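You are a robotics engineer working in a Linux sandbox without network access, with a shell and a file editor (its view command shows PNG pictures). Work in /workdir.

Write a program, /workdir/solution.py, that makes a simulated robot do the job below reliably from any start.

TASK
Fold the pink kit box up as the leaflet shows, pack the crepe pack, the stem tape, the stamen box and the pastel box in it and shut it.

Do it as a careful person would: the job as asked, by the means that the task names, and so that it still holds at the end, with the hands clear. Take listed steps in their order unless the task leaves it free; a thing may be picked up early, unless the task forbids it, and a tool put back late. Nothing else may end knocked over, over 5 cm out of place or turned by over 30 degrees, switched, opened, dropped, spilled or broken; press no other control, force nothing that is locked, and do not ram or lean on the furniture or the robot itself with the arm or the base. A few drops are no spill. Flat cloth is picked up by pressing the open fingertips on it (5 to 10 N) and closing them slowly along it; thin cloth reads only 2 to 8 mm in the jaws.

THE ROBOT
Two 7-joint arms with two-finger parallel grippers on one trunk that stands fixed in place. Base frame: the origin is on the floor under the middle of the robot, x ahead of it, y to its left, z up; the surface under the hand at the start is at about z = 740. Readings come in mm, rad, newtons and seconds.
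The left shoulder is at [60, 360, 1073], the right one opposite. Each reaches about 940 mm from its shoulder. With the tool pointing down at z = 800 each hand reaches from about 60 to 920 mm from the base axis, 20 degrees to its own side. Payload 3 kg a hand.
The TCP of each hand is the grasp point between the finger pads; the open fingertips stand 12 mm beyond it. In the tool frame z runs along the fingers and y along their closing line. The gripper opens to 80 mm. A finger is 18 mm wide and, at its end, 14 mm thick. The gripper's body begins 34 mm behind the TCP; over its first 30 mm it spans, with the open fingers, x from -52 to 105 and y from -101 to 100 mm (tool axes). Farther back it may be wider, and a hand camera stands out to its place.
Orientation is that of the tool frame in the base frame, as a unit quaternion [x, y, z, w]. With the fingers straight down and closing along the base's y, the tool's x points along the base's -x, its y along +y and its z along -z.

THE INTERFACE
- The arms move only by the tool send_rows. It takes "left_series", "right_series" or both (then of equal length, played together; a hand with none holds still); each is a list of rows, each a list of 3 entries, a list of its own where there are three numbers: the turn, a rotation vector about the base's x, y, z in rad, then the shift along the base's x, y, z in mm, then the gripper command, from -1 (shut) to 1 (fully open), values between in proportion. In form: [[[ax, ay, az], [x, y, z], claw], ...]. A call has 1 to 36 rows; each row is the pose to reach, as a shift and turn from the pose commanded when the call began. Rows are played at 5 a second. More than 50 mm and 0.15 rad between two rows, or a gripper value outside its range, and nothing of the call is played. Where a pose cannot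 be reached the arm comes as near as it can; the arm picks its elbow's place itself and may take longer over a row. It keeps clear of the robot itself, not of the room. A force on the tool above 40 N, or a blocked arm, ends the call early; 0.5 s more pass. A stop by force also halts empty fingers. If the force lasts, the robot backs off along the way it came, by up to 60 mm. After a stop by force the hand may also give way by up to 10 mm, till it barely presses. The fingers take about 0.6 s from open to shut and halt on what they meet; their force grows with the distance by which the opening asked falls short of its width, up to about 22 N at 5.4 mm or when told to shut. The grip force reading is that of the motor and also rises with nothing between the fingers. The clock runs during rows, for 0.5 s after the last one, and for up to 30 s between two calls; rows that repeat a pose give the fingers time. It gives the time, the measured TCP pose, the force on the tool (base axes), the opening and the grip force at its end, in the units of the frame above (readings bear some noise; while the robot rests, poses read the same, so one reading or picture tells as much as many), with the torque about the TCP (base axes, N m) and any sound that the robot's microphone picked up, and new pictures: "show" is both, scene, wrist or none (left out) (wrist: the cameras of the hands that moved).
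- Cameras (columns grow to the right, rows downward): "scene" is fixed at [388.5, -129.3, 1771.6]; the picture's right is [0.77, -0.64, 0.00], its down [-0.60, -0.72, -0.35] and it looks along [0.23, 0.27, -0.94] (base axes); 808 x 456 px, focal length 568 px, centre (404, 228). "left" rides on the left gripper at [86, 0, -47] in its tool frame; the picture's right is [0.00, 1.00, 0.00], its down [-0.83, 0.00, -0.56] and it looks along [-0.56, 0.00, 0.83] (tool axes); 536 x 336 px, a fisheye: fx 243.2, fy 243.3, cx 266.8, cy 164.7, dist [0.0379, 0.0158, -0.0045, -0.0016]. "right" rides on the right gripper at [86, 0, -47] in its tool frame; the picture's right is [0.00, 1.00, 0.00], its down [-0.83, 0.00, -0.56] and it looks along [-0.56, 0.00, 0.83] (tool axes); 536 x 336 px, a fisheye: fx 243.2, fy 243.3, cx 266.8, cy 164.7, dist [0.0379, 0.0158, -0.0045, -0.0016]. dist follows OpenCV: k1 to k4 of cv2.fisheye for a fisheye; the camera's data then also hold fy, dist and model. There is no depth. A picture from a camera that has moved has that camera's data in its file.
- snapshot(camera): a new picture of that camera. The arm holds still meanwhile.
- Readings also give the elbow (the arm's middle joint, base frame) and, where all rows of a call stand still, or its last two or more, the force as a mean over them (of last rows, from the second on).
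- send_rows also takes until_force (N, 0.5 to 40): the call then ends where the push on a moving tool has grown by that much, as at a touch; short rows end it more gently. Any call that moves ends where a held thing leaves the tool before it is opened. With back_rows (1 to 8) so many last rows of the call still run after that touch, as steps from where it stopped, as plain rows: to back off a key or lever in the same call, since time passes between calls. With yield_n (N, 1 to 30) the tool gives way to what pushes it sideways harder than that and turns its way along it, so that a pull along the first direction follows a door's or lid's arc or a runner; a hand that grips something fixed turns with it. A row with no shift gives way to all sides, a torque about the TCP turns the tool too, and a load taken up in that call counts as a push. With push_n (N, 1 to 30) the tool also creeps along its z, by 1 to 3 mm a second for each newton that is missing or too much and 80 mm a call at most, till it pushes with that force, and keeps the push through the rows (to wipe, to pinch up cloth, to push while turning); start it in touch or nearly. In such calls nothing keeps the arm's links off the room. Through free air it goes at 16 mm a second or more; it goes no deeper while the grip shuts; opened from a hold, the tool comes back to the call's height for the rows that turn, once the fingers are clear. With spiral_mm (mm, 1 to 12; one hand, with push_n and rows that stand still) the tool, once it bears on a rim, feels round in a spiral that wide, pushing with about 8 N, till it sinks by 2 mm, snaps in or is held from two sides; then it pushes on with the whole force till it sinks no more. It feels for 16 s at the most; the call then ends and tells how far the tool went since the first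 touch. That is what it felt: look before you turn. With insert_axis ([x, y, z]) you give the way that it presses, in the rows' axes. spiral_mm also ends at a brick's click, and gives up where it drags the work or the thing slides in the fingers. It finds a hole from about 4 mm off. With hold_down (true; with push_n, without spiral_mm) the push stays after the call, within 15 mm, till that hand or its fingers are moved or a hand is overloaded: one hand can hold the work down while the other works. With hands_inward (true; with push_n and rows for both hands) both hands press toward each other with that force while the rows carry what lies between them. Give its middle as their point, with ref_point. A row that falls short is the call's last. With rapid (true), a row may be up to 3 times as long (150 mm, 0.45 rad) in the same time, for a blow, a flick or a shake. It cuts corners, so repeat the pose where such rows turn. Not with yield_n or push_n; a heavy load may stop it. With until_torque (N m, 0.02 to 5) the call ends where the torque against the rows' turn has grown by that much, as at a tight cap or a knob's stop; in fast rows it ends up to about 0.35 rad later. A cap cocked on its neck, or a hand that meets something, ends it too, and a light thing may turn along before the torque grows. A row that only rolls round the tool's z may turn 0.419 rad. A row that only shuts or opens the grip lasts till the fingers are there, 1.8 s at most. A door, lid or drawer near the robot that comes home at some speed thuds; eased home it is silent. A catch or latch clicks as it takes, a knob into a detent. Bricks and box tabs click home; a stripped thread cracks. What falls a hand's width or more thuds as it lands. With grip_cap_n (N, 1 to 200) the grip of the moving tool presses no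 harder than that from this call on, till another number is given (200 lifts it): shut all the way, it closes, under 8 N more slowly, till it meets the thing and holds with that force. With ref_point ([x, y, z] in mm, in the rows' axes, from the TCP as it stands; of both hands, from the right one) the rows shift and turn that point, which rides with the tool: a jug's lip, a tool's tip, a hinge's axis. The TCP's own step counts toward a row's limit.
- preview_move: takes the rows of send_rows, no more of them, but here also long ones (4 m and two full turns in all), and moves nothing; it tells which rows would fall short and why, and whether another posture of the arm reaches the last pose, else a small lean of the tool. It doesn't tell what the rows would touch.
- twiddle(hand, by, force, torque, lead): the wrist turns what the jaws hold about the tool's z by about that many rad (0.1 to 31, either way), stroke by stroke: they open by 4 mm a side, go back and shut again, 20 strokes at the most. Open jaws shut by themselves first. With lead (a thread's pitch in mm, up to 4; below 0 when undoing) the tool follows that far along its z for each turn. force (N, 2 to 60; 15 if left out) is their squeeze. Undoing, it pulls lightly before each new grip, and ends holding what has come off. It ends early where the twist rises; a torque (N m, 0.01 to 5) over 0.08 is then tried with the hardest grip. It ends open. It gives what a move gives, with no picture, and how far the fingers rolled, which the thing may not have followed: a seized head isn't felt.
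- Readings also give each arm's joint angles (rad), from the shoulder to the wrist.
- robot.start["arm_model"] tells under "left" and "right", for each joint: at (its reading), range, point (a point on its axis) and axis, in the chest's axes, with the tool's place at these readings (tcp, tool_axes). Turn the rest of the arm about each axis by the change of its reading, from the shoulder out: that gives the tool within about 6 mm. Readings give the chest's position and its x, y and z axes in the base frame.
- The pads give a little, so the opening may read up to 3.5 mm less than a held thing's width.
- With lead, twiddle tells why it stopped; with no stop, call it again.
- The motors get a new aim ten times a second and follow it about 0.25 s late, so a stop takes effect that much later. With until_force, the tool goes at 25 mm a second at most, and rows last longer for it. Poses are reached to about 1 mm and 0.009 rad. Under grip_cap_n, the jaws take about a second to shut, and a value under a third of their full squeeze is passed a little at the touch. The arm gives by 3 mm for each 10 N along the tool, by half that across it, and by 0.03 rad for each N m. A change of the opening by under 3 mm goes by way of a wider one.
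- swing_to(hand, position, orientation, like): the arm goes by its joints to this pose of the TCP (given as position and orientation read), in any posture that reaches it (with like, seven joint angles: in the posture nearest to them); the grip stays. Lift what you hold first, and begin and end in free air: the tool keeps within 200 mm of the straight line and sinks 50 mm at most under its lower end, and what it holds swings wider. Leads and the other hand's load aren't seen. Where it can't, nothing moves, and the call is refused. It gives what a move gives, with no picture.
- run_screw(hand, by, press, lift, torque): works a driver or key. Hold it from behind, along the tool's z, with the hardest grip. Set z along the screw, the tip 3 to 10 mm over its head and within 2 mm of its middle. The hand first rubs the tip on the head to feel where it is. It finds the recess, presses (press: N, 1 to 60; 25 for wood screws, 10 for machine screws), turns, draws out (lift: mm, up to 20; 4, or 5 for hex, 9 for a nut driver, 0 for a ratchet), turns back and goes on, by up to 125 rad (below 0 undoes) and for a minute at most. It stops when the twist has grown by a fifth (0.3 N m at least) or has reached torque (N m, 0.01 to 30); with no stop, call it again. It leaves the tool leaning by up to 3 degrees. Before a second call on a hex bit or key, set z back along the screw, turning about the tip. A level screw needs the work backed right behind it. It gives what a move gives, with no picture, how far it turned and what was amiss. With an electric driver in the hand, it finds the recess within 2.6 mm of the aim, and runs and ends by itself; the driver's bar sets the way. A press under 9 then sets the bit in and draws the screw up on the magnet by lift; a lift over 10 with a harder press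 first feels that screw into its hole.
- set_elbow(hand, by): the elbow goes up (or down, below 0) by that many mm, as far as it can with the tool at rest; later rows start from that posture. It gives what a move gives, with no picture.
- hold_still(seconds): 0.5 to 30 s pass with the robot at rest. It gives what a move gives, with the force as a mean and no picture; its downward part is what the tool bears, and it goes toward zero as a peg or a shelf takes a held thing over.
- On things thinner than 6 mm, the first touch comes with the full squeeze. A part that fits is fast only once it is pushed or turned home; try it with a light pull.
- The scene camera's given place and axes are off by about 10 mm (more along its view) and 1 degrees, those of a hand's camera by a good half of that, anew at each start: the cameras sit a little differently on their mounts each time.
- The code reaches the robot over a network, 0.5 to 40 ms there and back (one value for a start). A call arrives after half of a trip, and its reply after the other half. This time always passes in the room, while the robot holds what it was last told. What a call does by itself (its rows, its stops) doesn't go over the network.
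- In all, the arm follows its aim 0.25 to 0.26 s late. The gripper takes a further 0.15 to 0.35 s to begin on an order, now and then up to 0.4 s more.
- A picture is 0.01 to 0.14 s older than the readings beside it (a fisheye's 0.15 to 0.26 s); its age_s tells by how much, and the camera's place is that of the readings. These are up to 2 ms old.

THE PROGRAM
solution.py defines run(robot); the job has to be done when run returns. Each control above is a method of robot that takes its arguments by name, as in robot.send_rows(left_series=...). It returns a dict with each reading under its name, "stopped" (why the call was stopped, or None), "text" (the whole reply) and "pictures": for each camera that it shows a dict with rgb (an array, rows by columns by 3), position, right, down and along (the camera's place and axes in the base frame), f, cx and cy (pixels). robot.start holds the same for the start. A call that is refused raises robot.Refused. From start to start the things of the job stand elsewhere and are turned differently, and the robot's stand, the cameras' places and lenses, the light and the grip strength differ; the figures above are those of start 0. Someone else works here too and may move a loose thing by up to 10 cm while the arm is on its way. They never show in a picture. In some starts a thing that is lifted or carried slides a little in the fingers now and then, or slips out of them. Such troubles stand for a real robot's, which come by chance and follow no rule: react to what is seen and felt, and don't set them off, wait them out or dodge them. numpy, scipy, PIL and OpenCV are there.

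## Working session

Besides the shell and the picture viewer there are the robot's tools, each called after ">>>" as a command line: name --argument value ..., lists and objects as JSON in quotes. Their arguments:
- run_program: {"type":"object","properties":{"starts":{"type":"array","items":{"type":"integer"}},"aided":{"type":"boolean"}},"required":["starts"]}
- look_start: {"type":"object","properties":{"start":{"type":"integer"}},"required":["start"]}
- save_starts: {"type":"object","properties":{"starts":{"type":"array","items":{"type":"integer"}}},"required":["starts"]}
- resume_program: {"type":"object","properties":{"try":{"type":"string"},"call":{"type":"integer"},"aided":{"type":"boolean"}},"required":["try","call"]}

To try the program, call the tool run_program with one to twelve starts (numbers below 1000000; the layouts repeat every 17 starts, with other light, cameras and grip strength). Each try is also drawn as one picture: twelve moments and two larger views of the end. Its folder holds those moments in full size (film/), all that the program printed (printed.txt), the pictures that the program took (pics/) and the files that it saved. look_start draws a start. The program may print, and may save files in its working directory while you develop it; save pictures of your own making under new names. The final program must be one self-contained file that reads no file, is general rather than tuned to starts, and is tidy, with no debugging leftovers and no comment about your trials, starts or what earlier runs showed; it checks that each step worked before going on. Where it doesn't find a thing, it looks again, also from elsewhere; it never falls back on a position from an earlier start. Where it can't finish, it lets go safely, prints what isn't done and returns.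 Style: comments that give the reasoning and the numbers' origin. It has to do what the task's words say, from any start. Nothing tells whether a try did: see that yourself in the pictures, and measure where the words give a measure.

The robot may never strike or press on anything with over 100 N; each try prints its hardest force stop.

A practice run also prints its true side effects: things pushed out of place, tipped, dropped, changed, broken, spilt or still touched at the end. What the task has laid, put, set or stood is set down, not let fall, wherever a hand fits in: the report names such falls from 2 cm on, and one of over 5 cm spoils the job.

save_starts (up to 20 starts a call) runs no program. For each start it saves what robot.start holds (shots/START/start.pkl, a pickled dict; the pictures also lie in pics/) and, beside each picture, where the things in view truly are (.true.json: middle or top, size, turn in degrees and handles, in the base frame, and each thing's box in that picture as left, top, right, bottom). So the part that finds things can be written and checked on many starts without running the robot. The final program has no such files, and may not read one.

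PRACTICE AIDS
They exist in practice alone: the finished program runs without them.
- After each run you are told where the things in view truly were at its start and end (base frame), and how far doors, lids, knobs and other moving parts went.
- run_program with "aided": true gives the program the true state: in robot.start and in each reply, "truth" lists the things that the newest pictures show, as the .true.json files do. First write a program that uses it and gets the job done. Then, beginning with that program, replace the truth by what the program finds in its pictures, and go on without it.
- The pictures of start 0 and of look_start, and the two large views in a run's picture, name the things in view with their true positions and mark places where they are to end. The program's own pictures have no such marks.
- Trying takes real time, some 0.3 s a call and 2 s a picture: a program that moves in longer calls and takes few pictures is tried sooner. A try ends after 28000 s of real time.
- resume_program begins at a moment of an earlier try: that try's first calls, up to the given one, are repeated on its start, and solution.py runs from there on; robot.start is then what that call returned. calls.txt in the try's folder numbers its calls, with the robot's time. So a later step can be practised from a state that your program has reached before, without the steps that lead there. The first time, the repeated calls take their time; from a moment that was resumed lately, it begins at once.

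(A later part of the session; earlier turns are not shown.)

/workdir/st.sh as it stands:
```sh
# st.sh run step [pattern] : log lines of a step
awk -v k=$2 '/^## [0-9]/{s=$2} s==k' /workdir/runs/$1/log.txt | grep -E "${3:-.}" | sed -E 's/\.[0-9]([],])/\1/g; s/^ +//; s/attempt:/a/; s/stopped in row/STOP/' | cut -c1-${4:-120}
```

```bash
cd /workdir && cat m_vision.py m_sight.py
```

```text
# ---------------------------------------------------------------- the box and how it is seen

def mirrored(outline):
    return [(-x, y) for x, y in outline[::-1]]


def symmetric(*half):
    return list(half) + mirrored(half)


class Panel:
    """A stiff piece of the blank. `crease` is the middle of the line that it turns about,
    `out` the bearing from there to its free edge, `outline` runs anticlockwise."""

    def __init__(self, parent, crease, out, outline):
        self.parent, self.crease, self.out = parent, vec(*crease, CARD / 2), out
        self.width = max((vec(*corner, 0) - self.crease) @ rz(out)[:, 0] for corner in outline)
        points, normals = [], []
        for a, b in zip(outline, outline[1:] + outline[:1]):
            edge = vec(*b, 0) - vec(*a, 0)
            for t in np.linspace(0, 1, 1 + int(np.linalg.norm(edge) / 5), endpoint=False):
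                points.append(vec(*a, 0) + t * edge)
                normals.append(rz(bearing(edge) - 90)[:, 0] * (t > 0))   # a corner has none
        self.points, self.normals = np.array(points), np.array(normals)


CARD = 3.0
SIDE = [(91.5, -78.2), (142.7, -78.2), (142.7, 78.2), (91.5, 78.2)]
EAR = [(95, 78.2), (140.7, 78.2), (140.7, 117), (131.5, 137.2), (95, 137.2)]
FRONT_EAR = [(x, -y) for x, y in EAR[::-1]]
WING = [(87, 139.5), (98, 142.5), (109, 151), (120, 166), (130.3, 187), (130.3, 262.5), (87, 280)]
PANELS = {
    "floor": Panel(None, (0, 0), 0, symmetric((91.5, -81.5), (91.5, 81.5))),
    "right side": Panel("floor", (91.5, 0), 0, SIDE),
    "left side": Panel("floor", (-91.5, 0), 180, mirrored(SIDE)),
    "right back ear": Panel("right side", (118, 78.2), 90, EAR),
    "left back ear": Panel("left side", (-118, 78.2), 90, mirrored(EAR)),
    "right front ear": Panel("right side", (118, -78.2), -90, FRONT_EAR),
    "left front ear": Panel("left side", (-118, -78.2), -90, mirrored(FRONT_EAR)),
    "front wall": Panel("floor", (0, -81.5), -90, symmetric((93, -132.5), (93, -81.5))),
    "wall top": Panel("front wall", (0, -132.5), -90, symmetric((89, -139.3), (89, -132.5))),
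    "inner wall": Panel("wall top", (0, -139.3), -90, symmetric((34, -188), (35, -191), (66, -191), (68, -188), (87, -188), (89, -139.3))),
    "back wall": Panel("floor", (0, 81.5), 90, symmetric((92, 81.5), (92, 132.4))),
    "lid": Panel("back wall", (0, 132.4), 90, symmetric((87, 132.4), (87, 286))),
    "right wing": Panel("lid", (87, 225), 0, WING),
    "left wing": Panel("lid", (-87, 225), 180, mirrored(WING)),
    "flap": Panel("lid", (0, 286), 90, symmetric((82, 286), (72, 328.5))),
}
PLACE = ("x", "y", "yaw")
MOUNT = {hand: [(hand, k) for k in range(6)] for hand in HANDS}


def frame_of(state):
    return Frame(*(state[key] for key in PLACE))


def folded(state):
    """For each panel the turn and shift that take it from the flat blank into the room."""
    frame = frame_of(state)
    placed = {"floor": (frame.axes, frame.origin)}
    for name, panel in PANELS.items():
        if panel.parent:
            axes, origin = placed[panel.parent]
            bend = rz(panel.out) @ ry(-state[name]) @ rz(-panel.out)
            placed[name] = axes @ bend, origin + axes @ (panel.crease - bend @ panel.crease)
    return placed


def sample(image, pixels):
    """The image's values at an array of pixel places; 0 outside of it."""
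    flat = pixels.reshape(len(pixels), -1, 2).astype(np.float32)
    return cv2.remap(image, flat, None, cv2.INTER_LINEAR).reshape(pixels.shape[:-1])


def chroma(rgb):
    """log(red / green) + i log(blue / green): shade leaves it alone, a colour cast only shifts it."""
    logs = np.log(cv2.GaussianBlur(rgb.astype(np.float32), (0, 0), 0.8) + 8)
    return logs[..., 0] - logs[..., 1] + 1j * (logs[..., 2] - logs[..., 1])


def table_chroma(rgb):
    """The table is the least red of the large surfaces in a picture."""
    colours = chroma(rgb)[rgb[..., 1] > 60]
    colours = colours[abs(colours.real - np.percentile(colours.real, 8)) < 0.04]
    return np.median(colours.real) + 1j * np.median(colours.imag)


FINGER_ROW = 232   # the fingers fill much of a hand camera's picture from this row down


class View:
    """A picture of a hand's camera, with its colours taken relative to the table's."""

    def __init__(self, hand, picture, table):
        self.hand, self.picture = hand, picture
        rgb = picture["rgb"].astype(np.float32)
        self.colour, self.lit = chroma(rgb) - table, rgb.max(axis=2) > 24
        self.lit[FINGER_ROW:] = False
        self.table = self.lit & (abs(self.colour) < 0.04)
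        self.pink = self.hued(19, 17, 0.18)
        self.redness = cv2.GaussianBlur(rgb[..., 0] - float(np.exp(table.real)) * rgb[..., 1], (0, 0), 0.6)
        self.votes = self.pink.astype(np.float32) - self.table

    def hued(self, hue, spread, strength):
        return self.lit & (abs(wrap(np.angle(self.colour, deg=True) - hue)) < spread) & (abs(self.colour) > strength)

    def camera(self, state):
        """Axes (rows) and place of the camera, corrected for its mount's error."""
        error = vec(*(state[key] for key in MOUNT[self.hand]))
        axes = np.array([self.picture[key] for key in ("right", "down", "along")])
        return turn(np.radians(error[3:])) @ axes, self.picture["position"] + error[:3] @ axes

    def project(self, state, points):
        axes, place = self.camera(state)
        lens, rays = self.picture, (points - place) @ axes.T
        aside = np.hypot(rays[:, 0], rays[:, 1]) + 1e-9
        angle = np.arctan2(aside, rays[:, 2])
        # The lens polynomial holds only within the picture, which ends near 1.2 rad.
        scale = angle * np.polyval([*lens["dist"][::-1], 1], np.minimum(angle, 1.3) ** 2) / aside
        return rays[:, :2] * scale[:, None] * (lens["f"], lens["fy"]) + (lens["cx"], lens["cy"])

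    def drawn(self, outlines):
        mask = np.zeros(self.lit.shape, np.uint8)
        for outline in outlines:
            cv2.fillPoly(mask, [np.round(outline * 8).astype(np.int32)], 1, shift=3)
        return mask

    def faces(self, state, placed):
        """For each panel the outline of the face that is turned to the camera."""
        eye = self.camera(state)[1]
        return {name: PANELS[name].points + (0, 0, CARD * ((eye - origin) @ axes[:, 2] > CARD / 2))
                for name, (axes, origin) in placed.items()}

    def pixels(self, state, placed, points):
        return self.project(state, np.vstack([points[name] @ axes.T + origin for name, (axes, origin) in placed.items()]))

    def silhouette(self, state, placed):
        return self.drawn(np.split(self.pixels(state, placed, self.faces(state, placed)), ENDS))

    def edges(self, state, window):
        """Pairs the model's silhouette with the pink's boundary within `window` pixels across it."""
        placed = folded(state)
        faces = self.faces(state, placed)
        at = self.pixels(state, placed, faces)
        across = self.pixels(state, placed, {name: faces[name] + PANELS[name].normals for name in faces}) - at
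        along = self.pixels(state, placed, {name: faces[name] + PANELS[name].normals @ rz(90) for name in faces}) - at
        normal = along[:, ::-1] * (1, -1) / (np.linalg.norm(along, axis=1)[:, None] + 1e-9)
        normal *= np.sign(np.sum(normal * across, axis=1))[:, None]

        def profile(image, start, steps):
            return sample(image, start[:, None] + np.asarray(steps)[:, None] * normal[:, None])
        mask = profile(self.drawn(np.split(at, ENDS)), at, (-4, -2, 2, 4, 6))
        steps = np.arange(-window - 1, window + 2)
        pink = profile(self.pink.astype(np.float32), at, steps) > 0.5
        drops = pink[:, :-1] & ~pink[:, 1:]
        middle = steps[:-1] + 0.5
        found = at + middle[np.argmax(drops / (1 + abs(middle)), axis=1)][:, None] * normal
        # The edge lies at the centroid of the fall in redness, and bare table must follow it.
        fall = np.maximum(-np.diff(profile(self.redness, found, np.arange(-3.5, 3))), 0) ** 2 + 1e-6
        found += (fall @ np.arange(-3, 3) / fall.sum(axis=1))[:, None] * normal
        votes = profile(self.votes, found, (-4, -2, 4, 6, 8, 11))
        good = (np.all(mask == (1, 1, 0, 0, 0), axis=1) & drops.any(axis=1)
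                & (votes[:, :2].min(axis=1) > 0.5) & (np.sum(votes[:, 2:] < -0.5, axis=1) >= 2))
        return {name: faces[name][keep] for name, keep in zip(faces, np.split(good, ENDS))}, found[good], normal[good]


ENDS = np.cumsum([len(panel.points) for panel in PANELS.values()])[:-1]


def agreement(views, state):
    """Pink pixels less table pixels that the model covers."""
    placed = folded(state)
    return sum(float(np.vdot(view.silhouette(state, placed).astype(np.float32), view.votes)) for view in views)


def climb(score, state, steps, rounds):
    """Pattern search: steps in one key at a time while that helps, then halves the steps."""
    best = score(state)
    for scale in 0.5 ** np.arange(rounds):
        for _ in range(12):
            before = best
            for key, step in steps.items():
                for trial in [{**state, key: state[key] + way * step * scale} for way in (1, -1)]:
                    value = score(trial)
                    if value > best:
                        state, best = trial, value
            if best == before:
                break
    return state


def fit(views, state, doubt, windows=(10, 5, 3)):
    """Fits the keys in `doubt` to the edges, each held to its present value with that
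    standard deviation."""
    start, spread = vec(*(state[key] for key in doubt)), vec(*doubt.values())

    def at(change):
        return {**state, **dict(zip(doubt, start + change * spread))}

    def misses(change):
        trial = at(change)
        placed = folded(trial)
        return np.concatenate([np.sum((view.pixels(trial, placed, points) - found) * normal, axis=1)
                               for view, (points, found, normal) in zip(views, pairs)])
    change, unit = np.zeros(len(doubt)), np.eye(len(doubt))
    for window in np.repeat(windows, 2):
        pairs = [view.edges(at(change), window) for view in views]
        for _ in range(2):
            miss = misses(change)
            slope = np.array([misses(change + 1e-3 * way) - miss for way in unit]) / 1e-3
            weight = 1 / (1 + (4 * miss / window) ** 2)   # one pixel of noise; strays count less
            stiffness = slope * weight @ slope.T + unit
            change = change - np.linalg.solve(stiffness, slope @ (weight * miss) + change)
    return at(change)


def misfit(views, state):
    """How much bare table the model covers, as a share of the pink that it covers."""
    placed = folded(state)
    masks = [view.silhouette(state, placed) > 0 for view in views]
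    return ((100 + sum(view.table[mask].sum() for view, mask in zip(views, masks)))
            / (1 + sum(view.pink[mask].sum() for view, mask in zip(views, masks))))


def search(views, state, turns):
    """Finds the box anywhere on the table, from first guesses that are turned by `turns`."""
    score = partial(agreement, views)
    x, y = GRID[peak(cv2.GaussianBlur(from_above(views, state, [view.pink for view in views]), (0, 0), 16))]
    return max((climb(score, {**state, "x": x, "y": y, "yaw": state["yaw"] + by}, {"x": 40, "y": 40, "yaw": 15}, 3)
                for by in turns), key=score)


def track(views, state, watched=()):
    """Follows the box from its expected state. The `watched` creases are tried at all angles;
    a degree off the expected one costs 3 pixels, so a hidden panel keeps its angle."""
    score = partial(agreement, views)
    state = climb(score, state, {"x": 6, "y": 6, "yaw": 2}, 2)
    for name in watched:
        expected = state[name]
        state = max(({**state, name: angle} for angle in (expected, *range(-10, 105, 10))),
                    key=lambda trial: score(trial) - 3 * abs(trial[name] - expected))
    return fit(views, state, {"x": 5, "y": 5, "yaw": 2, **{name: 3 for name in PANELS if state[name]}})


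# ---------------------------------------------------------------- the items and how they are seen

CELL = 5
GRID = np.stack(np.meshgrid(np.arange(150.0, 1050, CELL), np.arange(-550.0, 700, CELL), indexing="ij"), axis=-1)


def peak(image):
    return np.unravel_index(np.argmax(image), image.shape)


def from_above(views, state, masks, height=0):
    """For each cell of a plane over the table, the share of its views in which a mask is set."""
    points = np.insert(GRID.reshape(-1, 2), 2, TABLE + height, axis=1)
    hits = seen = 0
    for view, mask in zip(views, masks):
        pixels = view.project(state, points).reshape(GRID.shape)
        clear = np.all((pixels > (40, 0)) & (pixels < (496, FINGER_ROW)), axis=-1)   # within the lens's circle
        hits, seen = hits + clear * sample(mask.astype(np.float32), pixels), seen + clear
    return (hits / np.maximum(seen, 1)).astype(np.float32)


class Chart:
    """What some views show of the table top, cell by cell."""

    def __init__(self, views, state):
        self.views, self.state = views, state
        self.bare = from_above(views, state, [view.table for view in views])
        # A table is convex, so whatever lies outside its hull is floor or furniture.
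        solid = cv2.morphologyEx(np.uint8(self.bare > 0.6), cv2.MORPH_OPEN, np.ones((3, 3)))
        patches = cv2.findContours(solid, cv2.RETR_EXTERNAL, cv2.CHAIN_APPROX_SIMPLE)[0]
        self.top = np.zeros_like(solid)
        if patches:
            cv2.fillConvexPoly(self.top, cv2.convexHull(max(patches, key=cv2.contourArea)), 1)

    def room(self, points, size):
        """How far the points keep from things on the table that are `size` wide or more; below 0 within one."""
        things = cv2.morphologyEx(np.uint8(self.bare < 0.4) * self.top, cv2.MORPH_OPEN, np.ones((size // CELL,) * 2))
        room = cv2.distanceTransform(1 - things, cv2.DIST_L2, 5) - cv2.distanceTransform(things, cv2.DIST_L2, 5)
        return CELL * sample(room, (points[:, 1::-1] - GRID[0, 0, ::-1]) / CELL).min()

    def free_spot(self, low, high):
        """The place within a rectangle that has most bare table round it."""
        room = CELL * cv2.distanceTransform(cv2.medianBlur(np.uint8(self.bare > 0.4), 3), cv2.DIST_L2, 5)
        return GRID[peak(room * np.all((GRID >= low) & (GRID <= high), axis=-1))]


class Item:
    """`colour` is its hue against the table's, the hue's spread and its least strength;
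    `spot` its place in the box and the bearing of its length there."""

    def __init__(self, name, size, colour, spot):
        self.name, self.colour, self.spot = name, colour, spot
        self.length, self.width, self.height = size
        self.round = self.length == self.width
        outline = [(cos(a), sin(a)) for a in range(0, 360, 20)] if self.round else symmetric((1, -1), (1, 1))
        self.corners = np.array([(x / 2, y / 2, z) for x, y in outline for z in (0, 1)]) * size
        self.frame = None

    def silhouette(self, view, state):
        pixels = view.project(state, frame_of(state).world(self.corners))
        return view.drawn([cv2.convexHull(pixels.astype(np.float32))]).astype(np.float32)

    def find(self, chart):
        """Lays the item's outline on the densest patch of its colour. None if there is none."""
        masks = [view.hued(*self.colour).astype(np.float32) for view in chart.views]
        coloured = from_above(chart.views, chart.state, masks, self.height) * chart.top
        x, y = GRID[peak(cv2.GaussianBlur(coloured, (0, 0), self.length / 3 / CELL))]
        # White labels cover up to two thirds of a top, so other colours count little against it.
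        votes = [cv2.GaussianBlur(mask, (0, 0), 1.5) - 0.2 for mask in masks]

        def score(state):
            return sum(float(np.vdot(self.silhouette(view, state), vote)) for view, vote in zip(chart.views, votes))
        best = max((climb(score, {**chart.state, "x": x, "y": y, "yaw": yaw}, {"x": 6, "y": 6, "yaw": 12}, 5)
                    for yaw in (0, 60, 120)), key=score)
        shapes = [self.silhouette(view, best) for view in chart.views]
        if any(np.vdot(shape, mask) > 100 + 0.2 * shape.sum() for shape, mask in zip(shapes, masks)):
            return frame_of(best)
        return None


# In packing order. The spots leave room for the fingers, which are 26 mm thick at the walls' top.
ITEMS = (("crepe pack", (110, 42, 17), (-38, 14, 0.35), (15, 42, 180)),
         ("pastel box", (70, 32, 16), (130, 25, 0.2), (-3, -24, -90)),
         ("stamen box", (55, 36, 17), (-79, 11, 0.4), (50, -20, 180)),
         ("stem tape", (48, 48, 16), (-122, 22, 0.35), (-53, -15, 190)))
```

```bash
cd /workdir && sh st.sh 042_start0 9 . 260 | tail -40
```

```text
291 a893 L [0,-73,19] F [0,-18,7] g33.3 516 242 747 96 4 | bw=4 fw=65 iw=46 lfe=107 ls=91 rfe=107 wt=71 
292 a893 L [1,-72,18] F [1,-12,0] g34.9 516 242 746 96 3 | bw=3 fw=57 iw=33 lfe=87 ls=90 rfe=87 wt=81 
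293 a893 L [0,-72,19] F [-0,-20,7] g33.3 516 242 747 96 4 | bw=4 fw=65 iw=47 lfe=104 ls=91 rfe=104 wt=70 
294 a893 L [0,-72,18] F [-0,-14,0] g35.1 516 242 746 96 3 | bw=3 fw=58 iw=35 lfe=89 ls=89 rfe=88 wt=79 
295 a893 L [1,-72,17] F [1,-17,6] g33.7 516 242 746 96 3 | fw=67 iw=45 lfe=100 ls=91 rfe=98 wt=72 
296 a893 L [1,-72,18] F [1,-12,0] g35.1 516 242 746 96 3 | fw=58 iw=35 lfe=87 ls=89 rfe=87 wt=78 
297 a893 L [0,-71,18] F [1,-17,6] g33.8 516 242 746 96 3 | fw=67 iw=42 lfe=97 ls=90 rfe=97 wt=74 
298 a893 L [1,-72,17] F [-1,-12,0] g35.0 516 242 745 96 3 | fw=58 iw=35 lfe=87 ls=89 rfe=87 wt=79 
299 a894 L [1,-71,18] F [1,-14,0] g35.1 515 242 746 96 3 | fw=63 lfe=93 ls=90 rfe=93 
J 304 [-1,0,1,-0] [1,0,-0,-0] [0,1,-0] [0,0,-1] > [0,-0,-0,-1] [1,0,-0,-0] [0,0,-0] [0,0,-0] 5.5
V look 307 [498,298,103] d [-0,0,-0] mis0.001 rs=87/84 wt=90/80 iw=96/20
V hover 310 [500,299,103] d [1,1,-0] mis0.003 rfe=91/87 lfe=89/85 wt=86/80 iw=92/20
311 hold:766 R [-0,116,12] F [-0,0,1] g80.0 499 298 741 104 0 | fw=33 iw=20 lfe=85 ls=84 rfe=87 rs=84 wt=80 bw=0 
312 hold:767 R [0,115,5] F [-3,1,13] g80.0 499 299 741 104 0 | 
313 hold:769 R [0,115,5] F [-3,3,19] g80.0 499 299 741 104 0 | 
315 a882 L [0,-54,70] F [-1,-5,0] g79.8 499 299 747 104 4 | bw=4 fw=83 lfe=102 rfe=102 wt=72 
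317 a885 L [0,-60,62] F [-1,-3,0] g60.5 499 299 747 104 4 | fw=87 lfe=99 ls=85 rbe=86 rfe=99 wt=71 
318 a885 L [0,-64,58] F [-0,-4,0] g50.4 499 299 747 104 4 | fw=86 lfe=92 ls=86 rfe=92 wt=72 
319 a885 L [0,-67,56] F [-0,-3,-0] g42.7 499 299 747 104 4 | fw=87 lfe=93 rfe=93 
320 a886 L [-0,-62,25] F [0,-1,2] g42.5 499 299 741 104 0 | fw=90 iw=34 lfe=92 ls=90 rfe=92 wt=97 bw=0 
321 a888 L [-0,-64,19] F [0,-1,3] g36.7 499 299 741 104 0 | iw=43 lfe=91 rfe=91 wt=98 
322 a888 L [-0,-67,15] F [0,-0,4] g30.4 499 299 741 104 0 | iw=52 lfe=90 rfe=90 wt=99 
323 a889 L [-0,-70,14] F [0,-1,5] g24.6 499 299 741 104 0 | iw=60 wt=97 
324 a893 L [-0,-70,16] F [2,-5,5] g26.3 499 299 743 104 1 | iw=62 wt=96 
325 a893 L [-0,-71,15] F [-0,-4,3] g22.2 498 299 741 104 0 | fw=89 iw=63 
326 a893 L [-0,-72,17] F [2,-0,7] g24.2 498 299 741 104 0 | iw=66 wt=94 
327 a893 L [-0,-72,17] F [-0,-3,6] g20.9 498 299 741 104 0 | iw=68 wt=93 
328 a893 L [-0,-72,18] F [2,-1,9] g22.5 498 299 741 104 0 | fw=90 iw=74 ls=89 wt=87 
329 a893 L [-0,-73,17] F [0,-2,5] g19.0 499 299 741 104 0 | fw=89 iw=77 
330 a893 L [-0,-73,16] F [0,-5,6] g20.9 498 299 741 104 0 | fw=90 iw=83 lfe=91 rfe=91 wt=81 
331 a893 L [-0,-75,17] F [0,-8,4] g14.3 498 299 741 104 0 | fw=89 iw=96 lfe=90 ls=88 rfe=90 wt=75 
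332 a893 L [-0,-75,16] F [-1,-5,4] g15.9 498 299 742 104 0 | fw=90 iw=99 lfe=91 rfe=91 wt=72 
333 a893 L [-0,-77,16] F [-1,-3,2] g10.0 498 299 741 104 0 | iw=108 lfe=90 rfe=90 
334 a893 L [-0,-78,15] F [0,-3,4] g9.9 498 299 741 104 0 | iw=99 ls=89 wt=81 heard: click, click 
335 a894 L [-0,-77,15] F [-1,-3,2] g9.2 498 299 741 104 0 | 
!! 338 overview:651 L [1,-78,213] F [0,0,-0] g44.8 R [4,119,213] F [1,1,-0] g80.1 498 299 742 104 0 | iw=97 rs=89 wt=82 STOP 6 (left hand): the arm was blocked 
!! ['the arm can: row 6 (row 6: the arm would meet the other arm; short by 8.0 mm and 0.017 rad)', ' the arm can: row 6 (row 6: the arm would meet the other arm; short by 6.0 mm and 0.07 rad)', 'cked (arm near the other arm); the commanded pose is now the meas
## FAILED 9 an arm has met something
!! 341 run:1148 L [0,-77,223] F [0,-0,-0] g80.0 R [1,117,222] F [-0,0,-0] g80.1 498 299 742 104 0 | STOP 2 (left hand): the arm was blocked 
!! ['the arm can: row 2 (row 2: the arm would meet the other arm; short by 10.0 mm and 0.017 rad)', ' the arm can: row 2 (row 2: the arm would meet the other arm; short by 22.0 mm and 0.035 rad)', 'cked (arm near the other arm); the commanded pose is now the m
```

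```bash
cd /workdir && sh st.sh 042_start0 9 . 200 | head -42; grep '^!! \[' runs/042_start0/log.txt | tail -2; sh st.sh 042_start0 8 . 200 | tail -8; ls runs/042_start0 runs/042_start0/film
```

```text
## 9 raise and lock the front wall 257 t=523
V hover 260 [521,239,95] d [0,-0,0] mis0.002 wt=93/89 iw=-1/4
261 hold:766 R [-0,114,12] F [-0,0,-0] g80.0 521 240 742 95 0 | ls=85 
262 hold:767 R [1,114,5] F [-4,2,13] g79.9 521 241 741 95 0 | 
263 hold:769 R [1,114,5] F [0,-0,17] g79.9 521 241 741 95 0 | 
264 pry:800 L [-0,-157,10] F [-0,0,0] g49.9 521 241 741 95 0 | 
265 pry:801 L [0,-150,2] F [-0,-0,0] g49.9 521 241 741 95 0 | wt=95 
266 pry:803 L [-0,-148,1] F [-0,0,-0] g49.9 521 241 741 95 0 | wt=97 
267 pry:806 L [1,-144,2] F [0,-6,-0] g49.9 521 241 742 96 0 | fw=2 wt=100 
268 pry:814 L [1,-143,4] F [0,-4,-0] g50.1 521 241 744 96 2 | bw=2 wt=99 
269 pry:815 L [0,-142,5] F [0,-6,-0] g49.9 521 241 744 96 2 | fw=3 wt=102 
270 pry:816 L [0,-109,42] F [1,-3,1] g50.1 519 241 742 96 1 | fw=66 wt=90 bw=0 
271 pry:820 L [0,-150,45] F [1,-1,0] g50.2 519 241 741 96 0 | fw=31 
273 a882 L [-1,-53,68] F [-0,-2,-0] g79.7 517 241 759 96 12 | bw=12 fw=37 wt=89 
275 a885 L [-0,-59,61] F [-0,-3,-0] g60.6 517 241 759 96 12 | fw=36 wt=90 
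276 a885 L [-0,-64,58] F [1,-2,-0] g50.2 517 241 759 96 12 | 
!! 277 STOP 4 (left hand): the held thing left the tool; the comman
278 a885 L [-0,-67,56] F [-3,-1,0] g42.7 516 241 760 95 13 | bw=13 fw=28 l=1 wt=97 
279 a886 L [-0,-63,27] F [-0,-5,0] g43.3 518 241 750 95 6 | bw=6 fw=72 lfe=107 ls=87 rfe=104 wt=98 l=0 
280 a888 L [-0,-66,21] F [-1,-7,2] g39.1 518 241 748 95 4 | bw=4 fw=71 iw=7 lfe=104 ls=89 rfe=101 
281 a888 L [-0,-68,15] F [1,-2,2] g38.5 518 241 744 95 2 | bw=2 iw=12 ls=90 wt=95 
282 a889 L [-0,-69,12] F [1,3,0] g37.9 518 241 743 95 1 | bw=1 iw=14 wt=93 
283 a893 L [-0,-69,17] F [-2,-12,5] g36.9 518 241 746 95 3 | bw=3 fw=73 iw=22 lfe=106 ls=91 rfe=103 wt=88 
284 a893 L [0,-69,17] F [-0,-11,0] g37.8 518 242 745 96 3 | bw=2 fw=64 iw=13 lfe=88 ls=90 rfe=88 wt=95 
285 a893 L [0,-71,19] F [0,-19,8] g35.1 517 242 747 96 4 | bw=4 fw=68 iw=34 lfe=102 rfe=102 wt=80 
286 a893 L [1,-70,18] F [-1,-14,0] g36.9 517 242 746 96 3 | bw=3 fw=62 iw=22 lfe=88 ls=89 rfe=88 wt=88 
287 a893 L [0,-72,19] F [0,-19,8] g34.3 516 242 747 96 4 | bw=4 fw=67 iw=38 lfe=93 ls=90 rfe=93 wt=76 
288 a893 L [1,-71,17] F [-0,-11,0] g36.2 516 242 745 96 3 | bw=2 fw=60 iw=26 lfe=88 ls=89 rfe=88 wt=85 
289 a893 L [0,-72,19] F [1,-17,7] g33.9 516 242 747 96 4 | bw=4 fw=66 iw=41 lfe=94 ls=90 rfe=94 wt=75 
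290 a893 L [1,-71,17] F [1,-12,0] g35.8 516 242 745 96 3 | bw=3 fw=59 iw=30 lfe=87 ls=89 rfe=87 wt=83 
291 a893 L [0,-73,19] F [0,-18,7] g33.3 516 242 747 96 4 | bw=4 fw=65 iw=46 lfe=107 ls=91 rfe=107 wt=71 
292 a893 L [1,-72,18] F [1,-12,0] g34.9 516 242 746 96 3 | bw=3 fw=57 iw=33 lfe=87 ls=90 rfe=87 wt=81 
293 a893 L [0,-72,19] F [-0,-20,7] g33.3 516 242 747 96 4 | bw=4 fw=65 iw=47 lfe=104 ls=91 rfe=104 wt=70 
294 a893 L [0,-72,18] F [-0,-14,0] g35.1 516 242 746 96 3 | bw=3 fw=58 iw=35 lfe=89 ls=89 rfe=88 wt=79 
295 a893 L [1,-72,17] F [1,-17,6] g33.7 516 242 746 96 3 | fw=67 iw=45 lfe=100 ls=91 rfe=98 wt=72 
296 a893 L [1,-72,18] F [1,-12,0] g35.1 516 242 746 96 3 | fw=58 iw=35 lfe=87 ls=89 rfe=87 wt=78 
297 a893 L [0,-71,18] F [1,-17,6] g33.8 516 242 746 96 3 | fw=67 iw=42 lfe=97 ls=90 rfe=97 wt=74 
298 a893 L [1,-72,17] F [-1,-12,0] g35.0 516 242 745 96 3 | fw=58 iw=35 lfe=87 ls=89 rfe=87 wt=79 
299 a894 L [1,-71,18] F [1,-14,0] g35.1 515 242 746 96 3 | fw=63 lfe=93 ls=90 rfe=93 
J 304 [-1,0,1,-0] [1,0,-0,-0] [0,1,-0] [0,0,-1] > [0,-0,-0,-1] [1,0,-0,-0] [0,0,-0] [0,0,-0] 5.5
V look 307 [498,298,103] d [-0,0,-0] mis0.001 rs=87/84 wt=90/80 iw=96/20
V hover 310 [500,299,103] d [1,1,-0] mis0.003 rfe=91/87 lfe=89/85 wt=86/80 iw=92/20
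!! ['the arm can: row 6 (row 6: the arm would meet the other arm; short by 8.0 mm and 0.017 rad)', ' the arm can: row 6 (row 6: the arm would meet the other arm; short by 6.0 mm and 0.07 rad)', 'cked (arm near the other arm); the commanded pose is now the measured one'] [1.3,0.2,-1.2,2.3,0.1,0.8,-1.3] [1.5,0.6,-0.4,1.7,0.0,0.8,0.9]
!! ['the arm can: row 2 (row 2: the arm would meet the other arm; short by 10.0 mm and 0.017 rad)', ' the arm can: row 2 (row 2: the arm would meet the other arm; short by 22.0 mm and 0.035 rad)', 'cked (arm near the other arm); the commanded pose is now the measured one'] [1.3,0.1,-1.2,2.3,0.0,0.9,-1.2] [1.5,0.5,-0.4,1.7,0.0,0.8,0.9]
243 pry:814 L [1,-197,6] F [1,-8,-0] g35.6 521 241 742 96 0 | fw=3 iw=1 wt=1 
244 pry:815 L [-0,-196,6] F [-0,-8,1] g35.2 521 240 741 95 0 | iw=2 wt=2 
245 pry:816 L [0,-180,35] F [-0,-8,3] g35.4 521 240 741 95 0 | fw=4 iw=15 wt=28 
246 pry:820 L [0,-204,35] F [-0,0,-0] g35.4 521 240 741 95 0 | iw=2 wt=10 fw=0 
247 a834 L [1,-103,18] F [-1,-0,3] g35.4 521 240 741 95 0 | iw=11 lfe=94 rfe=94 wt=148 
249 a836 L [0,-202,46] F [-1,0,-0] g35.4 521 241 741 95 0 | fw=1 iw=4 lfe=88 rfe=88 rs=86 wt=89 
J 254 [-0,-0,0,-1] [1,0,-0,-0] [1,-1,-1] [1,-1,-0] > [-0,-0,0,-1] [0,0,0,-0] [-0,0,-0] [0,-0,-0] 2.1
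V look 257 [521,239,95] d [0,-0,0] mis0.001 wt=93/89 iw=-1/4
runs/042_start0:
calls.txt
film
film.png
log.txt
pics
printed.txt
rec.pkl
solution.py

runs/042_start0/film:
00_0s.png
01_26s.png
02_64s.png
03_93s.png
04_119s.png
05_152s.png
06_228s.png
07_295s.png
08_365s.png
09_453s.png
10_641s.png
11_724s.png
```

```bash
cd /workdir && grep '^J' runs/042_start0/log.txt | cut -c1-200; cat kin.py
```

```text
J 3 [0.2,-0.1,-0.1,-1.6] [0.4,0.4,0.4,-0.7] [0.7,0.9,0.0] [-0.4,2.7,1.6] > [0.1,-0.1,-0.0,-1.6] [0.8,0.3,0.0,-0.9] [0.3,-0.1,0.1] [-0.3,0.2,0.3] 2.5
J 42 [-0.2,-0.2,0.1,-1.7] [0.6,0.4,0.3,-0.6] [-2.2,1.1,0.8] [-1.6,1.4,-1.1] > [-0.2,-0.2,0.1,-1.7] [0.8,0.4,0.0,-0.7] [0.0,-0.0,-0.2] [-0.2,-0.2,-0.2] 2.0
J 53 [-0.3,-0.3,0.2,-1.8] [0.8,0.4,0.1,-0.7] [-1.1,0.8,1.8] [-0.7,-1.2,-1.0] > [-0.2,-0.2,0.1,-1.7] [0.8,0.4,0.1,-0.7] [-0.2,-0.2,-0.4] [0.4,-0.4,-0.1] 1.6
J 64 [-0.3,-0.3,0.2,-1.8] [0.7,0.5,0.3,-0.6] [0.8,-0.6,0.6] [-0.8,0.5,-1.4] > [-0.3,-0.3,0.2,-1.8] [0.9,0.5,0.0,-0.7] [-0.3,0.2,-0.2] [-0.1,-0.3,-0.1] 1.8
J 75 [-0.3,-0.3,0.2,-1.8] [0.7,0.5,0.2,-0.6] [-0.8,-0.8,-0.4] [-0.8,-0.5,0.9] > [-0.3,-0.3,0.1,-1.8] [0.9,0.5,0.0,-0.7] [-0.2,-0.2,-0.3] [-0.3,0.2,0.1] 1.8
J 86 [-0.4,-0.2,0.2,-1.9] [0.8,0.5,0.1,-0.6] [1.2,0.3,0.0] [-0.7,2.1,1.2] > [-0.3,-0.2,0.1,-1.8] [0.8,0.5,0.1,-0.7] [-0.4,-0.1,-0.1] [-0.3,0.1,-0.3] 1.8
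J 135 [-2.4,0.5,2.4,-1.3] [0.6,0.3,0.3,-0.7] [-1.0,1.2,0.1] [-1.1,-0.7,0.6] > [-0.6,-0.4,0.6,-1.9] [0.9,0.3,0.0,-0.7] [0.1,0.5,0.1] [-0.5,0.6,-0.1] 5.0
J 161 [-0.7,-0.4,0.7,-1.9] [0.6,0.3,0.3,-0.7] [-1.6,-3.7,-2.3] [0.4,-1.0,1.6] > [-0.6,-0.4,0.6,-1.9] [0.9,0.3,0.0,-0.7] [0.1,-0.1,-0.1] [-0.2,-0.1,-0.3] 2.1
J 178 [-0.5,-0.4,0.5,-1.8] [0.9,0.3,0.0,-0.7] [0.3,-0.0,-0.8] [-0.9,-0.6,-0.9] > [-0.3,-0.4,0.3,-1.8] [0.9,0.3,0.0,-0.7] [0.1,-0.1,0.3] [-0.2,0.1,-0.1] 1.8
J 195 [-0.6,-0.4,0.6,-1.9] [0.7,0.3,0.2,-0.7] [-0.2,-0.3,0.2] [0.6,0.4,0.8] > [-0.3,-0.4,0.3,-1.8] [0.8,0.3,0.1,-0.7] [-0.3,-0.1,0.0] [-0.2,-0.1,0.0] 2.1
J 212 [-2.2,0.5,2.2,-1.2] [0.8,0.3,0.1,-0.7] [0.1,0.2,0.6] [-0.1,0.5,0.8] > [-0.3,-0.3,0.3,-1.8] [0.9,0.3,0.0,-0.7] [0.3,-0.0,-0.3] [0.3,0.2,-0.4] 4.9
J 229 [-0.2,-0.3,0.2,-1.7] [1.0,0.3,-0.1,-0.8] [0.4,-0.5,-0.3] [0.5,0.4,0.2] > [-0.3,-0.4,0.3,-1.8] [1.0,0.3,-0.1,-0.8] [-0.0,0.3,-0.1] [0.5,0.3,0.1] 1.7
J 254 [-0.2,-0.3,0.2,-1.7] [1.1,0.3,-0.3,-0.8] [1.6,-1.2,-1.6] [1.1,-1.1,-0.4] > [-0.3,-0.4,0.3,-1.8] [0.9,0.3,0.0,-0.7] [-0.0,0.2,-0.5] [0.6,-0.5,-0.4] 2.1
J 304 [-1.9,0.9,1.9,-0.9] [1.0,0.3,-0.1,-0.8] [0.2,1.5,-0.6] [0.4,0.0,-1.4] > [0.2,-0.3,-0.2,-1.6] [1.0,0.3,-0.1,-0.8] [0.1,0.4,-0.6] [0.4,0.0,-0.1] 5.5
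import pickle,numpy as np
from scipy.spatial.transform import Rotation as Rot
from scipy.optimize import least_squares
A=np.array
M=pickle.load(open('/workdir/shots/1/start.pkl','rb'))['arm_model']
def rod(a,t):
    K=A([[0,-a[2],a[1]],[a[2],0,-a[0]],[-a[1],a[0],0]]); return np.eye(3)+np.sin(t)*K+(1-np.cos(t))*K@K
def rx(d): return rod([1,0,0],np.radians(d))
def ry(d): return rod([0,1,0],np.radians(d))
def rz(d): return rod([0,0,1],np.radians(d))
def down(c): return rz(c)@np.diag([1.,-1,-1])
def fk(h,q):
    m=M[h]; R=np.eye(3); t=A([0,0,1073.]); P=[];X=[]
    for i in range(7):
        p=A(m['point'][i]); a=A(m['axis'][i]); P.append(R@p+t); X.append(R@a)
        r=rod(a/np.linalg.norm(a),q[i]-m['at'][i]); t=t+R@(p-r@p); R=R@r
    return R@A(m['tcp'])+t,R@A(m['tool_axes']).T,A(P),A(X)
def ik(h,p,R,j3=0):
    m=M[h]; lo,hi=A(m['range']).T
    sh=A(m['point'][0]); az=np.arctan2(p[1]-sh[1],p[0]-sh[0])
    sg=1 if h=='left' else -1; j7=(sg*(np.arctan2(R[1,0],R[0,0])-az)+.785)%(2*np.pi)-np.pi-.785
    q=A([-sg*az,.6,j3,2,0,.55,j7])
    for i in range(60):
        a,b,P,X=fk(h,q); e=np.r_[p-a,200*Rot.from_matrix(R@b.T).as_rotvec()]
        if np.linalg.norm(e)<.05: break
        J=np.r_[np.cross(X,a-P).T,200*X.T]; J[:,2]=0
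        d=np.linalg.solve(J.T@J+30*np.eye(7),J.T@e); q=np.clip(q+d*min(1,.2/abs(d).max()),lo+.03,hi-.03)
    return q,np.linalg.norm(e)
def caps(h,q):
    p,R,P,X=fk(h,q); x,y,z=R.T
    sg=1 if h=='left' else -1; f=-sg*X[4]; s=-sg*X[5]   # forearm direction, side of the forearm plate
    u=-X[2]
    return {'upper':(P[1]+u*100,P[1]+u*260,60),'elbow':(P[3]-60*X[3],P[3]+60*X[3],60),
      'fore':(P[4]-310*f,P[4]-210*f,58),'plate':(P[4]-200*f+70*s,P[4]-40*f+85*s,30),'wrist':(P[4]-5*s,P[4]+80*s,50),
      'j7':(p-z*255,p-z*120,46),'link6':(P[4],p-z*210,45),'hand':(p-z*62-75*y,p-z*62+75*y,29),'box':(p-z*90-30*x-15*y,p-z*90-30*x+15*y,35),'cam':(p-z*55+85*x,p-z*80+50*x,25),'fing':(p-45*y,p+45*y,12)}
def segd(a,b,c,d):
    t=np.linspace(0,1,15)[:,None]; P=a+(b-a)*t; v=d-c
    k=np.clip((P-c)@v/(v@v),0,1)[:,None]; return np.linalg.norm(P-c-k*v,axis=1).min()
def clear(ql,qr):
    L=caps('left',ql);Rr=caps('right',qr)
    return min((round(segd(*a[:2],*b[:2])-a[2]-b[2]),n,m) for n,a in L.items() for m,b in Rr.items())
def W(box,p,R,ref=(0,0,12)):
    B=rz(box[2]); R=B@R; return A([*box[:2],740.])+B@A(p,float)-R@A(ref,float),R
def pair(box,l,r):
    ql,el=ik('left',*W(box,*l)); qr,er=ik('right',*W(box,*r))
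    return round(el),round(er),clear(ql,qr)
```

```bash
cd /workdir && for r in 041_start6 042_start1 042_start10 042_start11; do echo == $r; sh st.sh $r 9 'hold:7..|pry:8(1[5-9]|2)|a8[78]|!!' 150 | sed -n 3,15p; done
```

```text
== 041_start6
348 hold:756 R [0,115,5] F [-4,3,21] g80.1 521 250 741 97 0 | 
356 pry:817 L [-0,-149,44] F [-0,0,-0] g50.3 520 250 741 97 0 | fw=32 
!! 364 a885 L [-0,-67,35] F [3,10,39] g50.8 509 249 742 96 0 | fw=63 iw=79 lfe=94 ls=91 rfe=89 wt=42 STOP 6 (left hand): the force on the too
!! ['STOP 6 (left hand): the force on the tool passed its limit at 40 N (the readings are from after the stop); the commanded'] [-0,0,0,2,-0,0,-0]
!! a 364 STOP 6 (left hand): the force on the tool passed its limit a
!! a 373 the box has moved
383 hold:753 R [0,114,10] F [0,-0,-0] g80.2 511 260 742 96 0 | fw=36 iw=47 lfe=84 ls=87 rbe=86 rfe=84 wt=64 
384 hold:754 R [0,114,5] F [-4,3,13] g80.2 511 260 741 96 0 | 
385 hold:756 R [0,114,5] F [-4,0,20] g80.2 511 260 741 96 0 | 
== 042_start1
270 hold:769 R [0,115,5] F [-4,0,20] g79.9 520 243 741 95 0 | 
276 pry:815 L [0,-143,6] F [0,-7,-0] g49.6 519 244 744 96 2 | fw=3 wt=103 
277 pry:816 L [-0,-109,43] F [-0,-3,0] g49.6 519 244 742 96 0 | fw=68 wt=91 bw=0 
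278 pry:820 L [-0,-150,45] F [-0,-0,-0] g49.5 519 244 741 96 0 | fw=32 
== 042_start10
274 hold:769 R [0,114,5] F [-5,2,19] g79.9 521 246 741 96 0 | 
281 pry:815 L [-0,-142,6] F [-1,-8,1] g49.8 520 247 744 96 2 | fw=3 wt=103 
282 pry:816 L [-0,-107,43] F [1,-3,0] g49.9 519 247 742 96 0 | fw=69 wt=91 bw=0 
283 pry:820 L [-0,-150,45] F [0,-0,0] g49.8 519 247 741 96 0 | fw=33 
!! 290 STOP 19 (left hand): the held thing left the tool; the comma
323 hold:766 R [0,114,12] F [-0,0,-0] g79.9 510 257 741 98 0 | fw=30 iw=55 lfe=87 ls=84 rfe=87 rs=86 wt=57 bw=0 
324 hold:767 R [1,115,5] F [-3,3,15] g79.9 510 257 741 98 0 | 
325 hold:769 R [1,115,5] F [-3,1,19] g79.9 510 257 741 98 0 | 
== 042_start11
294 hold:769 R [0,114,5] F [-2,0,18] g79.4 520 241 741 96 0 | 
301 pry:815 L [-1,-142,5] F [-0,-7,0] g49.5 518 241 744 96 1 | bw=1 fw=3 wt=101 
302 pry:816 L [-0,-107,42] F [2,-3,0] g50.0 517 241 742 96 0 | fw=68 wt=91 bw=0 
303 pry:820 L [-0,-150,45] F [0,-0,-0] g49.3 517 241 741 96 0 | fw=32 
!! 311 STOP 5 (left hand): the held thing left the tool; the comman
```

```bash
cd /workdir && for r in 041_start6 042_start1 042_start10 042_start11; do echo == $r; sh st.sh $r 9 . 150 | awk '/pry:8(20|17)/{f=1} f' | head -12; done
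```

```text
== 041_start6
356 pry:817 L [-0,-149,44] F [-0,0,-0] g50.3 520 250 741 97 0 | fw=32 
358 a879 L [-0,-49,62] F [0,-5,1] g80.0 520 250 748 97 5 | bw=5 fw=79 lfe=94 wt=85 
360 a882 L [-0,-58,57] F [0,-8,0] g61.4 520 250 749 97 5 | fw=75 lfe=89 ls=87 wt=89 
361 a882 L [-0,-64,56] F [-0,-11,2] g65.1 508 249 744 97 2 | bw=2 fw=53 lfe=88 ls=88 rfe=89 wt=94 STOP 4 (left hand): the held thing left 
362 a882 L [0,-66,50] F [-0,-1,0] g56.2 505 249 743 96 1 | lfe=87 ls=87 rfe=88 wt=93 bw=0 
363 a883 L [-1,-64,36] F [2,0,22] g51.3 509 248 742 96 0 | fw=65 iw=77 lfe=110 ls=92 rfe=103 wt=43 
!! 364 a885 L [-0,-67,35] F [3,10,39] g50.8 509 249 742 96 0 | fw=63 iw=79 lfe=94 ls=91 rfe=89 wt=42 STOP 6 (left hand): the force on the too
!! ['STOP 6 (left hand): the force on the tool passed its limit at 40 N (the readings are from after the stop); the commanded'] [-0,0,0,2,-0,0,-0]
!! a 364 STOP 6 (left hand): the force on the tool passed its limit a
V look 370 [511,259,96] d [0,-0,0] mis0.004 lfe=88/84 fw=16/55 wt=97/64 iw=4/47
V hover 373 [536,262,97] d [25,2,1] mis0.079 lfe=88/84 fw=16/36 wt=97/64 iw=4/47
!! a 373 the box has moved
== 042_start1
278 pry:820 L [-0,-150,45] F [-0,-0,-0] g49.5 519 244 741 96 0 | fw=32 
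280 a882 L [-0,-54,70] F [0,-6,1] g80.2 518 244 750 96 6 | bw=6 fw=77 iw=1 lfe=92 rfe=88 wt=87 
282 a885 L [-0,-59,63] F [0,-4,0] g60.6 518 244 750 96 6 | fw=82 lfe=95 ls=86 rfe=90 wt=84 
283 a885 L [-0,-64,60] F [0,-3,0] g50.9 518 244 750 96 6 | lfe=92 rfe=89 
284 a885 L [0,-65,57] F [0,-4,0] g42.0 518 244 749 96 5 | bw=5 fw=85 iw=2 lfe=96 ls=87 rfe=93 wt=85 
285 a886 L [-0,-61,26] F [-1,0,3] g42.0 519 244 741 96 0 | fw=89 iw=32 lfe=92 ls=91 rfe=90 wt=98 bw=0 
286 a888 L [-1,-63,21] F [0,2,3] g35.8 518 244 741 96 0 | fw=90 iw=41 lfe=91 wt=99 
287 a888 L [-1,-66,15] F [-0,1,2] g30.6 518 244 741 96 0 | iw=52 lfe=90 
288 a889 L [-0,-71,16] F [-0,-5,7] g19.2 518 244 741 96 0 | iw=82 ls=89 wt=82 
289 a893 L [-0,-72,16] F [2,-1,8] g19.8 518 244 741 96 0 | fw=91 iw=85 lfe=92 rfe=92 wt=80 
290 a893 L [-0,-74,17] F [2,-5,6] g9.5 517 244 742 96 0 | bw=-1 fw=90 iw=111 lfe=90 rfe=90 wt=69 
291 a893 L [-0,-76,17] F [0,1,8] g9.7 517 244 741 96 0 | iw=100 wt=81 bw=0 heard: click, click 
== 042_start10
283 pry:820 L [-0,-150,45] F [0,-0,0] g49.8 519 247 741 96 0 | fw=33 
285 a882 L [-0,-52,69] F [0,-2,-0] g80.2 518 247 759 96 12 | bw=12 fw=39 iw=1 
287 a885 L [1,-61,61] F [0,-1,-0] g60.2 518 247 758 96 12 | fw=38 ls=85 
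288 a885 L [0,-65,58] F [0,-1,-0] g50.7 518 247 758 96 12 | fw=37 
289 a885 L [-0,-69,55] F [0,-4,0] g43.6 518 247 759 96 12 | fw=31 iw=2 wt=96 
!! 290 STOP 19 (left hand): the held thing left the tool; the comma
291 a886 L [-0,-62,25] F [-0,-4,0] g42.7 512 246 748 96 4 | bw=4 fw=68 lfe=103 ls=87 rfe=101 wt=101 
292 a888 L [-0,-64,19] F [-0,-4,1] g38.6 512 246 745 96 2 | bw=2 iw=5 lfe=101 ls=89 rfe=99 wt=100 
293 a888 L [-0,-66,14] F [-0,0,0] g37.4 513 246 743 96 1 | fw=67 iw=12 lfe=100 rfe=98 wt=95 bw=0 
294 a889 L [-0,-68,12] F [-0,5,-0] g37.0 514 247 742 96 0 | iw=14 wt=94 
295 a893 L [0,-68,16] F [-0,-12,4] g35.7 513 247 744 97 2 | bw=2 fw=69 iw=29 lfe=101 ls=90 wt=83 
296 a893 L [0,-69,16] F [-0,-12,0] g36.0 512 247 744 97 2 | fw=58 iw=21 lfe=88 rfe=88 wt=90 
== 042_start11
303 pry:820 L [-0,-150,45] F [0,-0,-0] g49.3 517 241 741 96 0 | fw=32 
305 a882 L [0,-54,70] F [-0,-4,1] g80.1 517 241 745 96 2 | bw=2 fw=82 lfe=96 rfe=94 wt=82 
307 a885 L [0,-61,62] F [-1,-3,0] g60.6 517 241 745 96 2 | fw=84 lfe=94 ls=86 rfe=92 wt=80 
308 a885 L [0,-64,59] F [0,-2,0] g50.6 517 241 745 96 2 | lfe=92 rfe=89 wt=79 
309 a885 L [0,-67,56] F [0,-3,-0] g41.7 517 241 745 96 2 | lfe=89 
310 a886 L [-0,-61,26] F [-1,0,3] g41.8 518 241 741 96 0 | fw=88 iw=36 lfe=92 ls=92 rfe=92 wt=96 bw=0 
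!! 311 STOP 5 (left hand): the held thing left the tool; the comman
312 a888 L [-0,-64,20] F [1,2,2] g36.2 519 241 741 96 0 | fw=89 iw=44 lfe=90 ls=91 rfe=90 wt=98 
313 a888 L [-0,-67,14] F [-0,2,1] g30.0 519 241 741 96 0 | iw=55 
314 a889 L [0,-70,13] F [0,1,3] g23.3 519 241 742 96 0 | iw=65 wt=95 
315 a893 L [-0,-70,15] F [2,2,6] g23.6 519 241 742 96 1 | fw=90 iw=72 ls=89 wt=89 
316 a893 L [0,-74,16] F [-0,-8,1] g12.8 519 241 741 96 0 | fw=89 iw=101 ls=88 wt=72 
```

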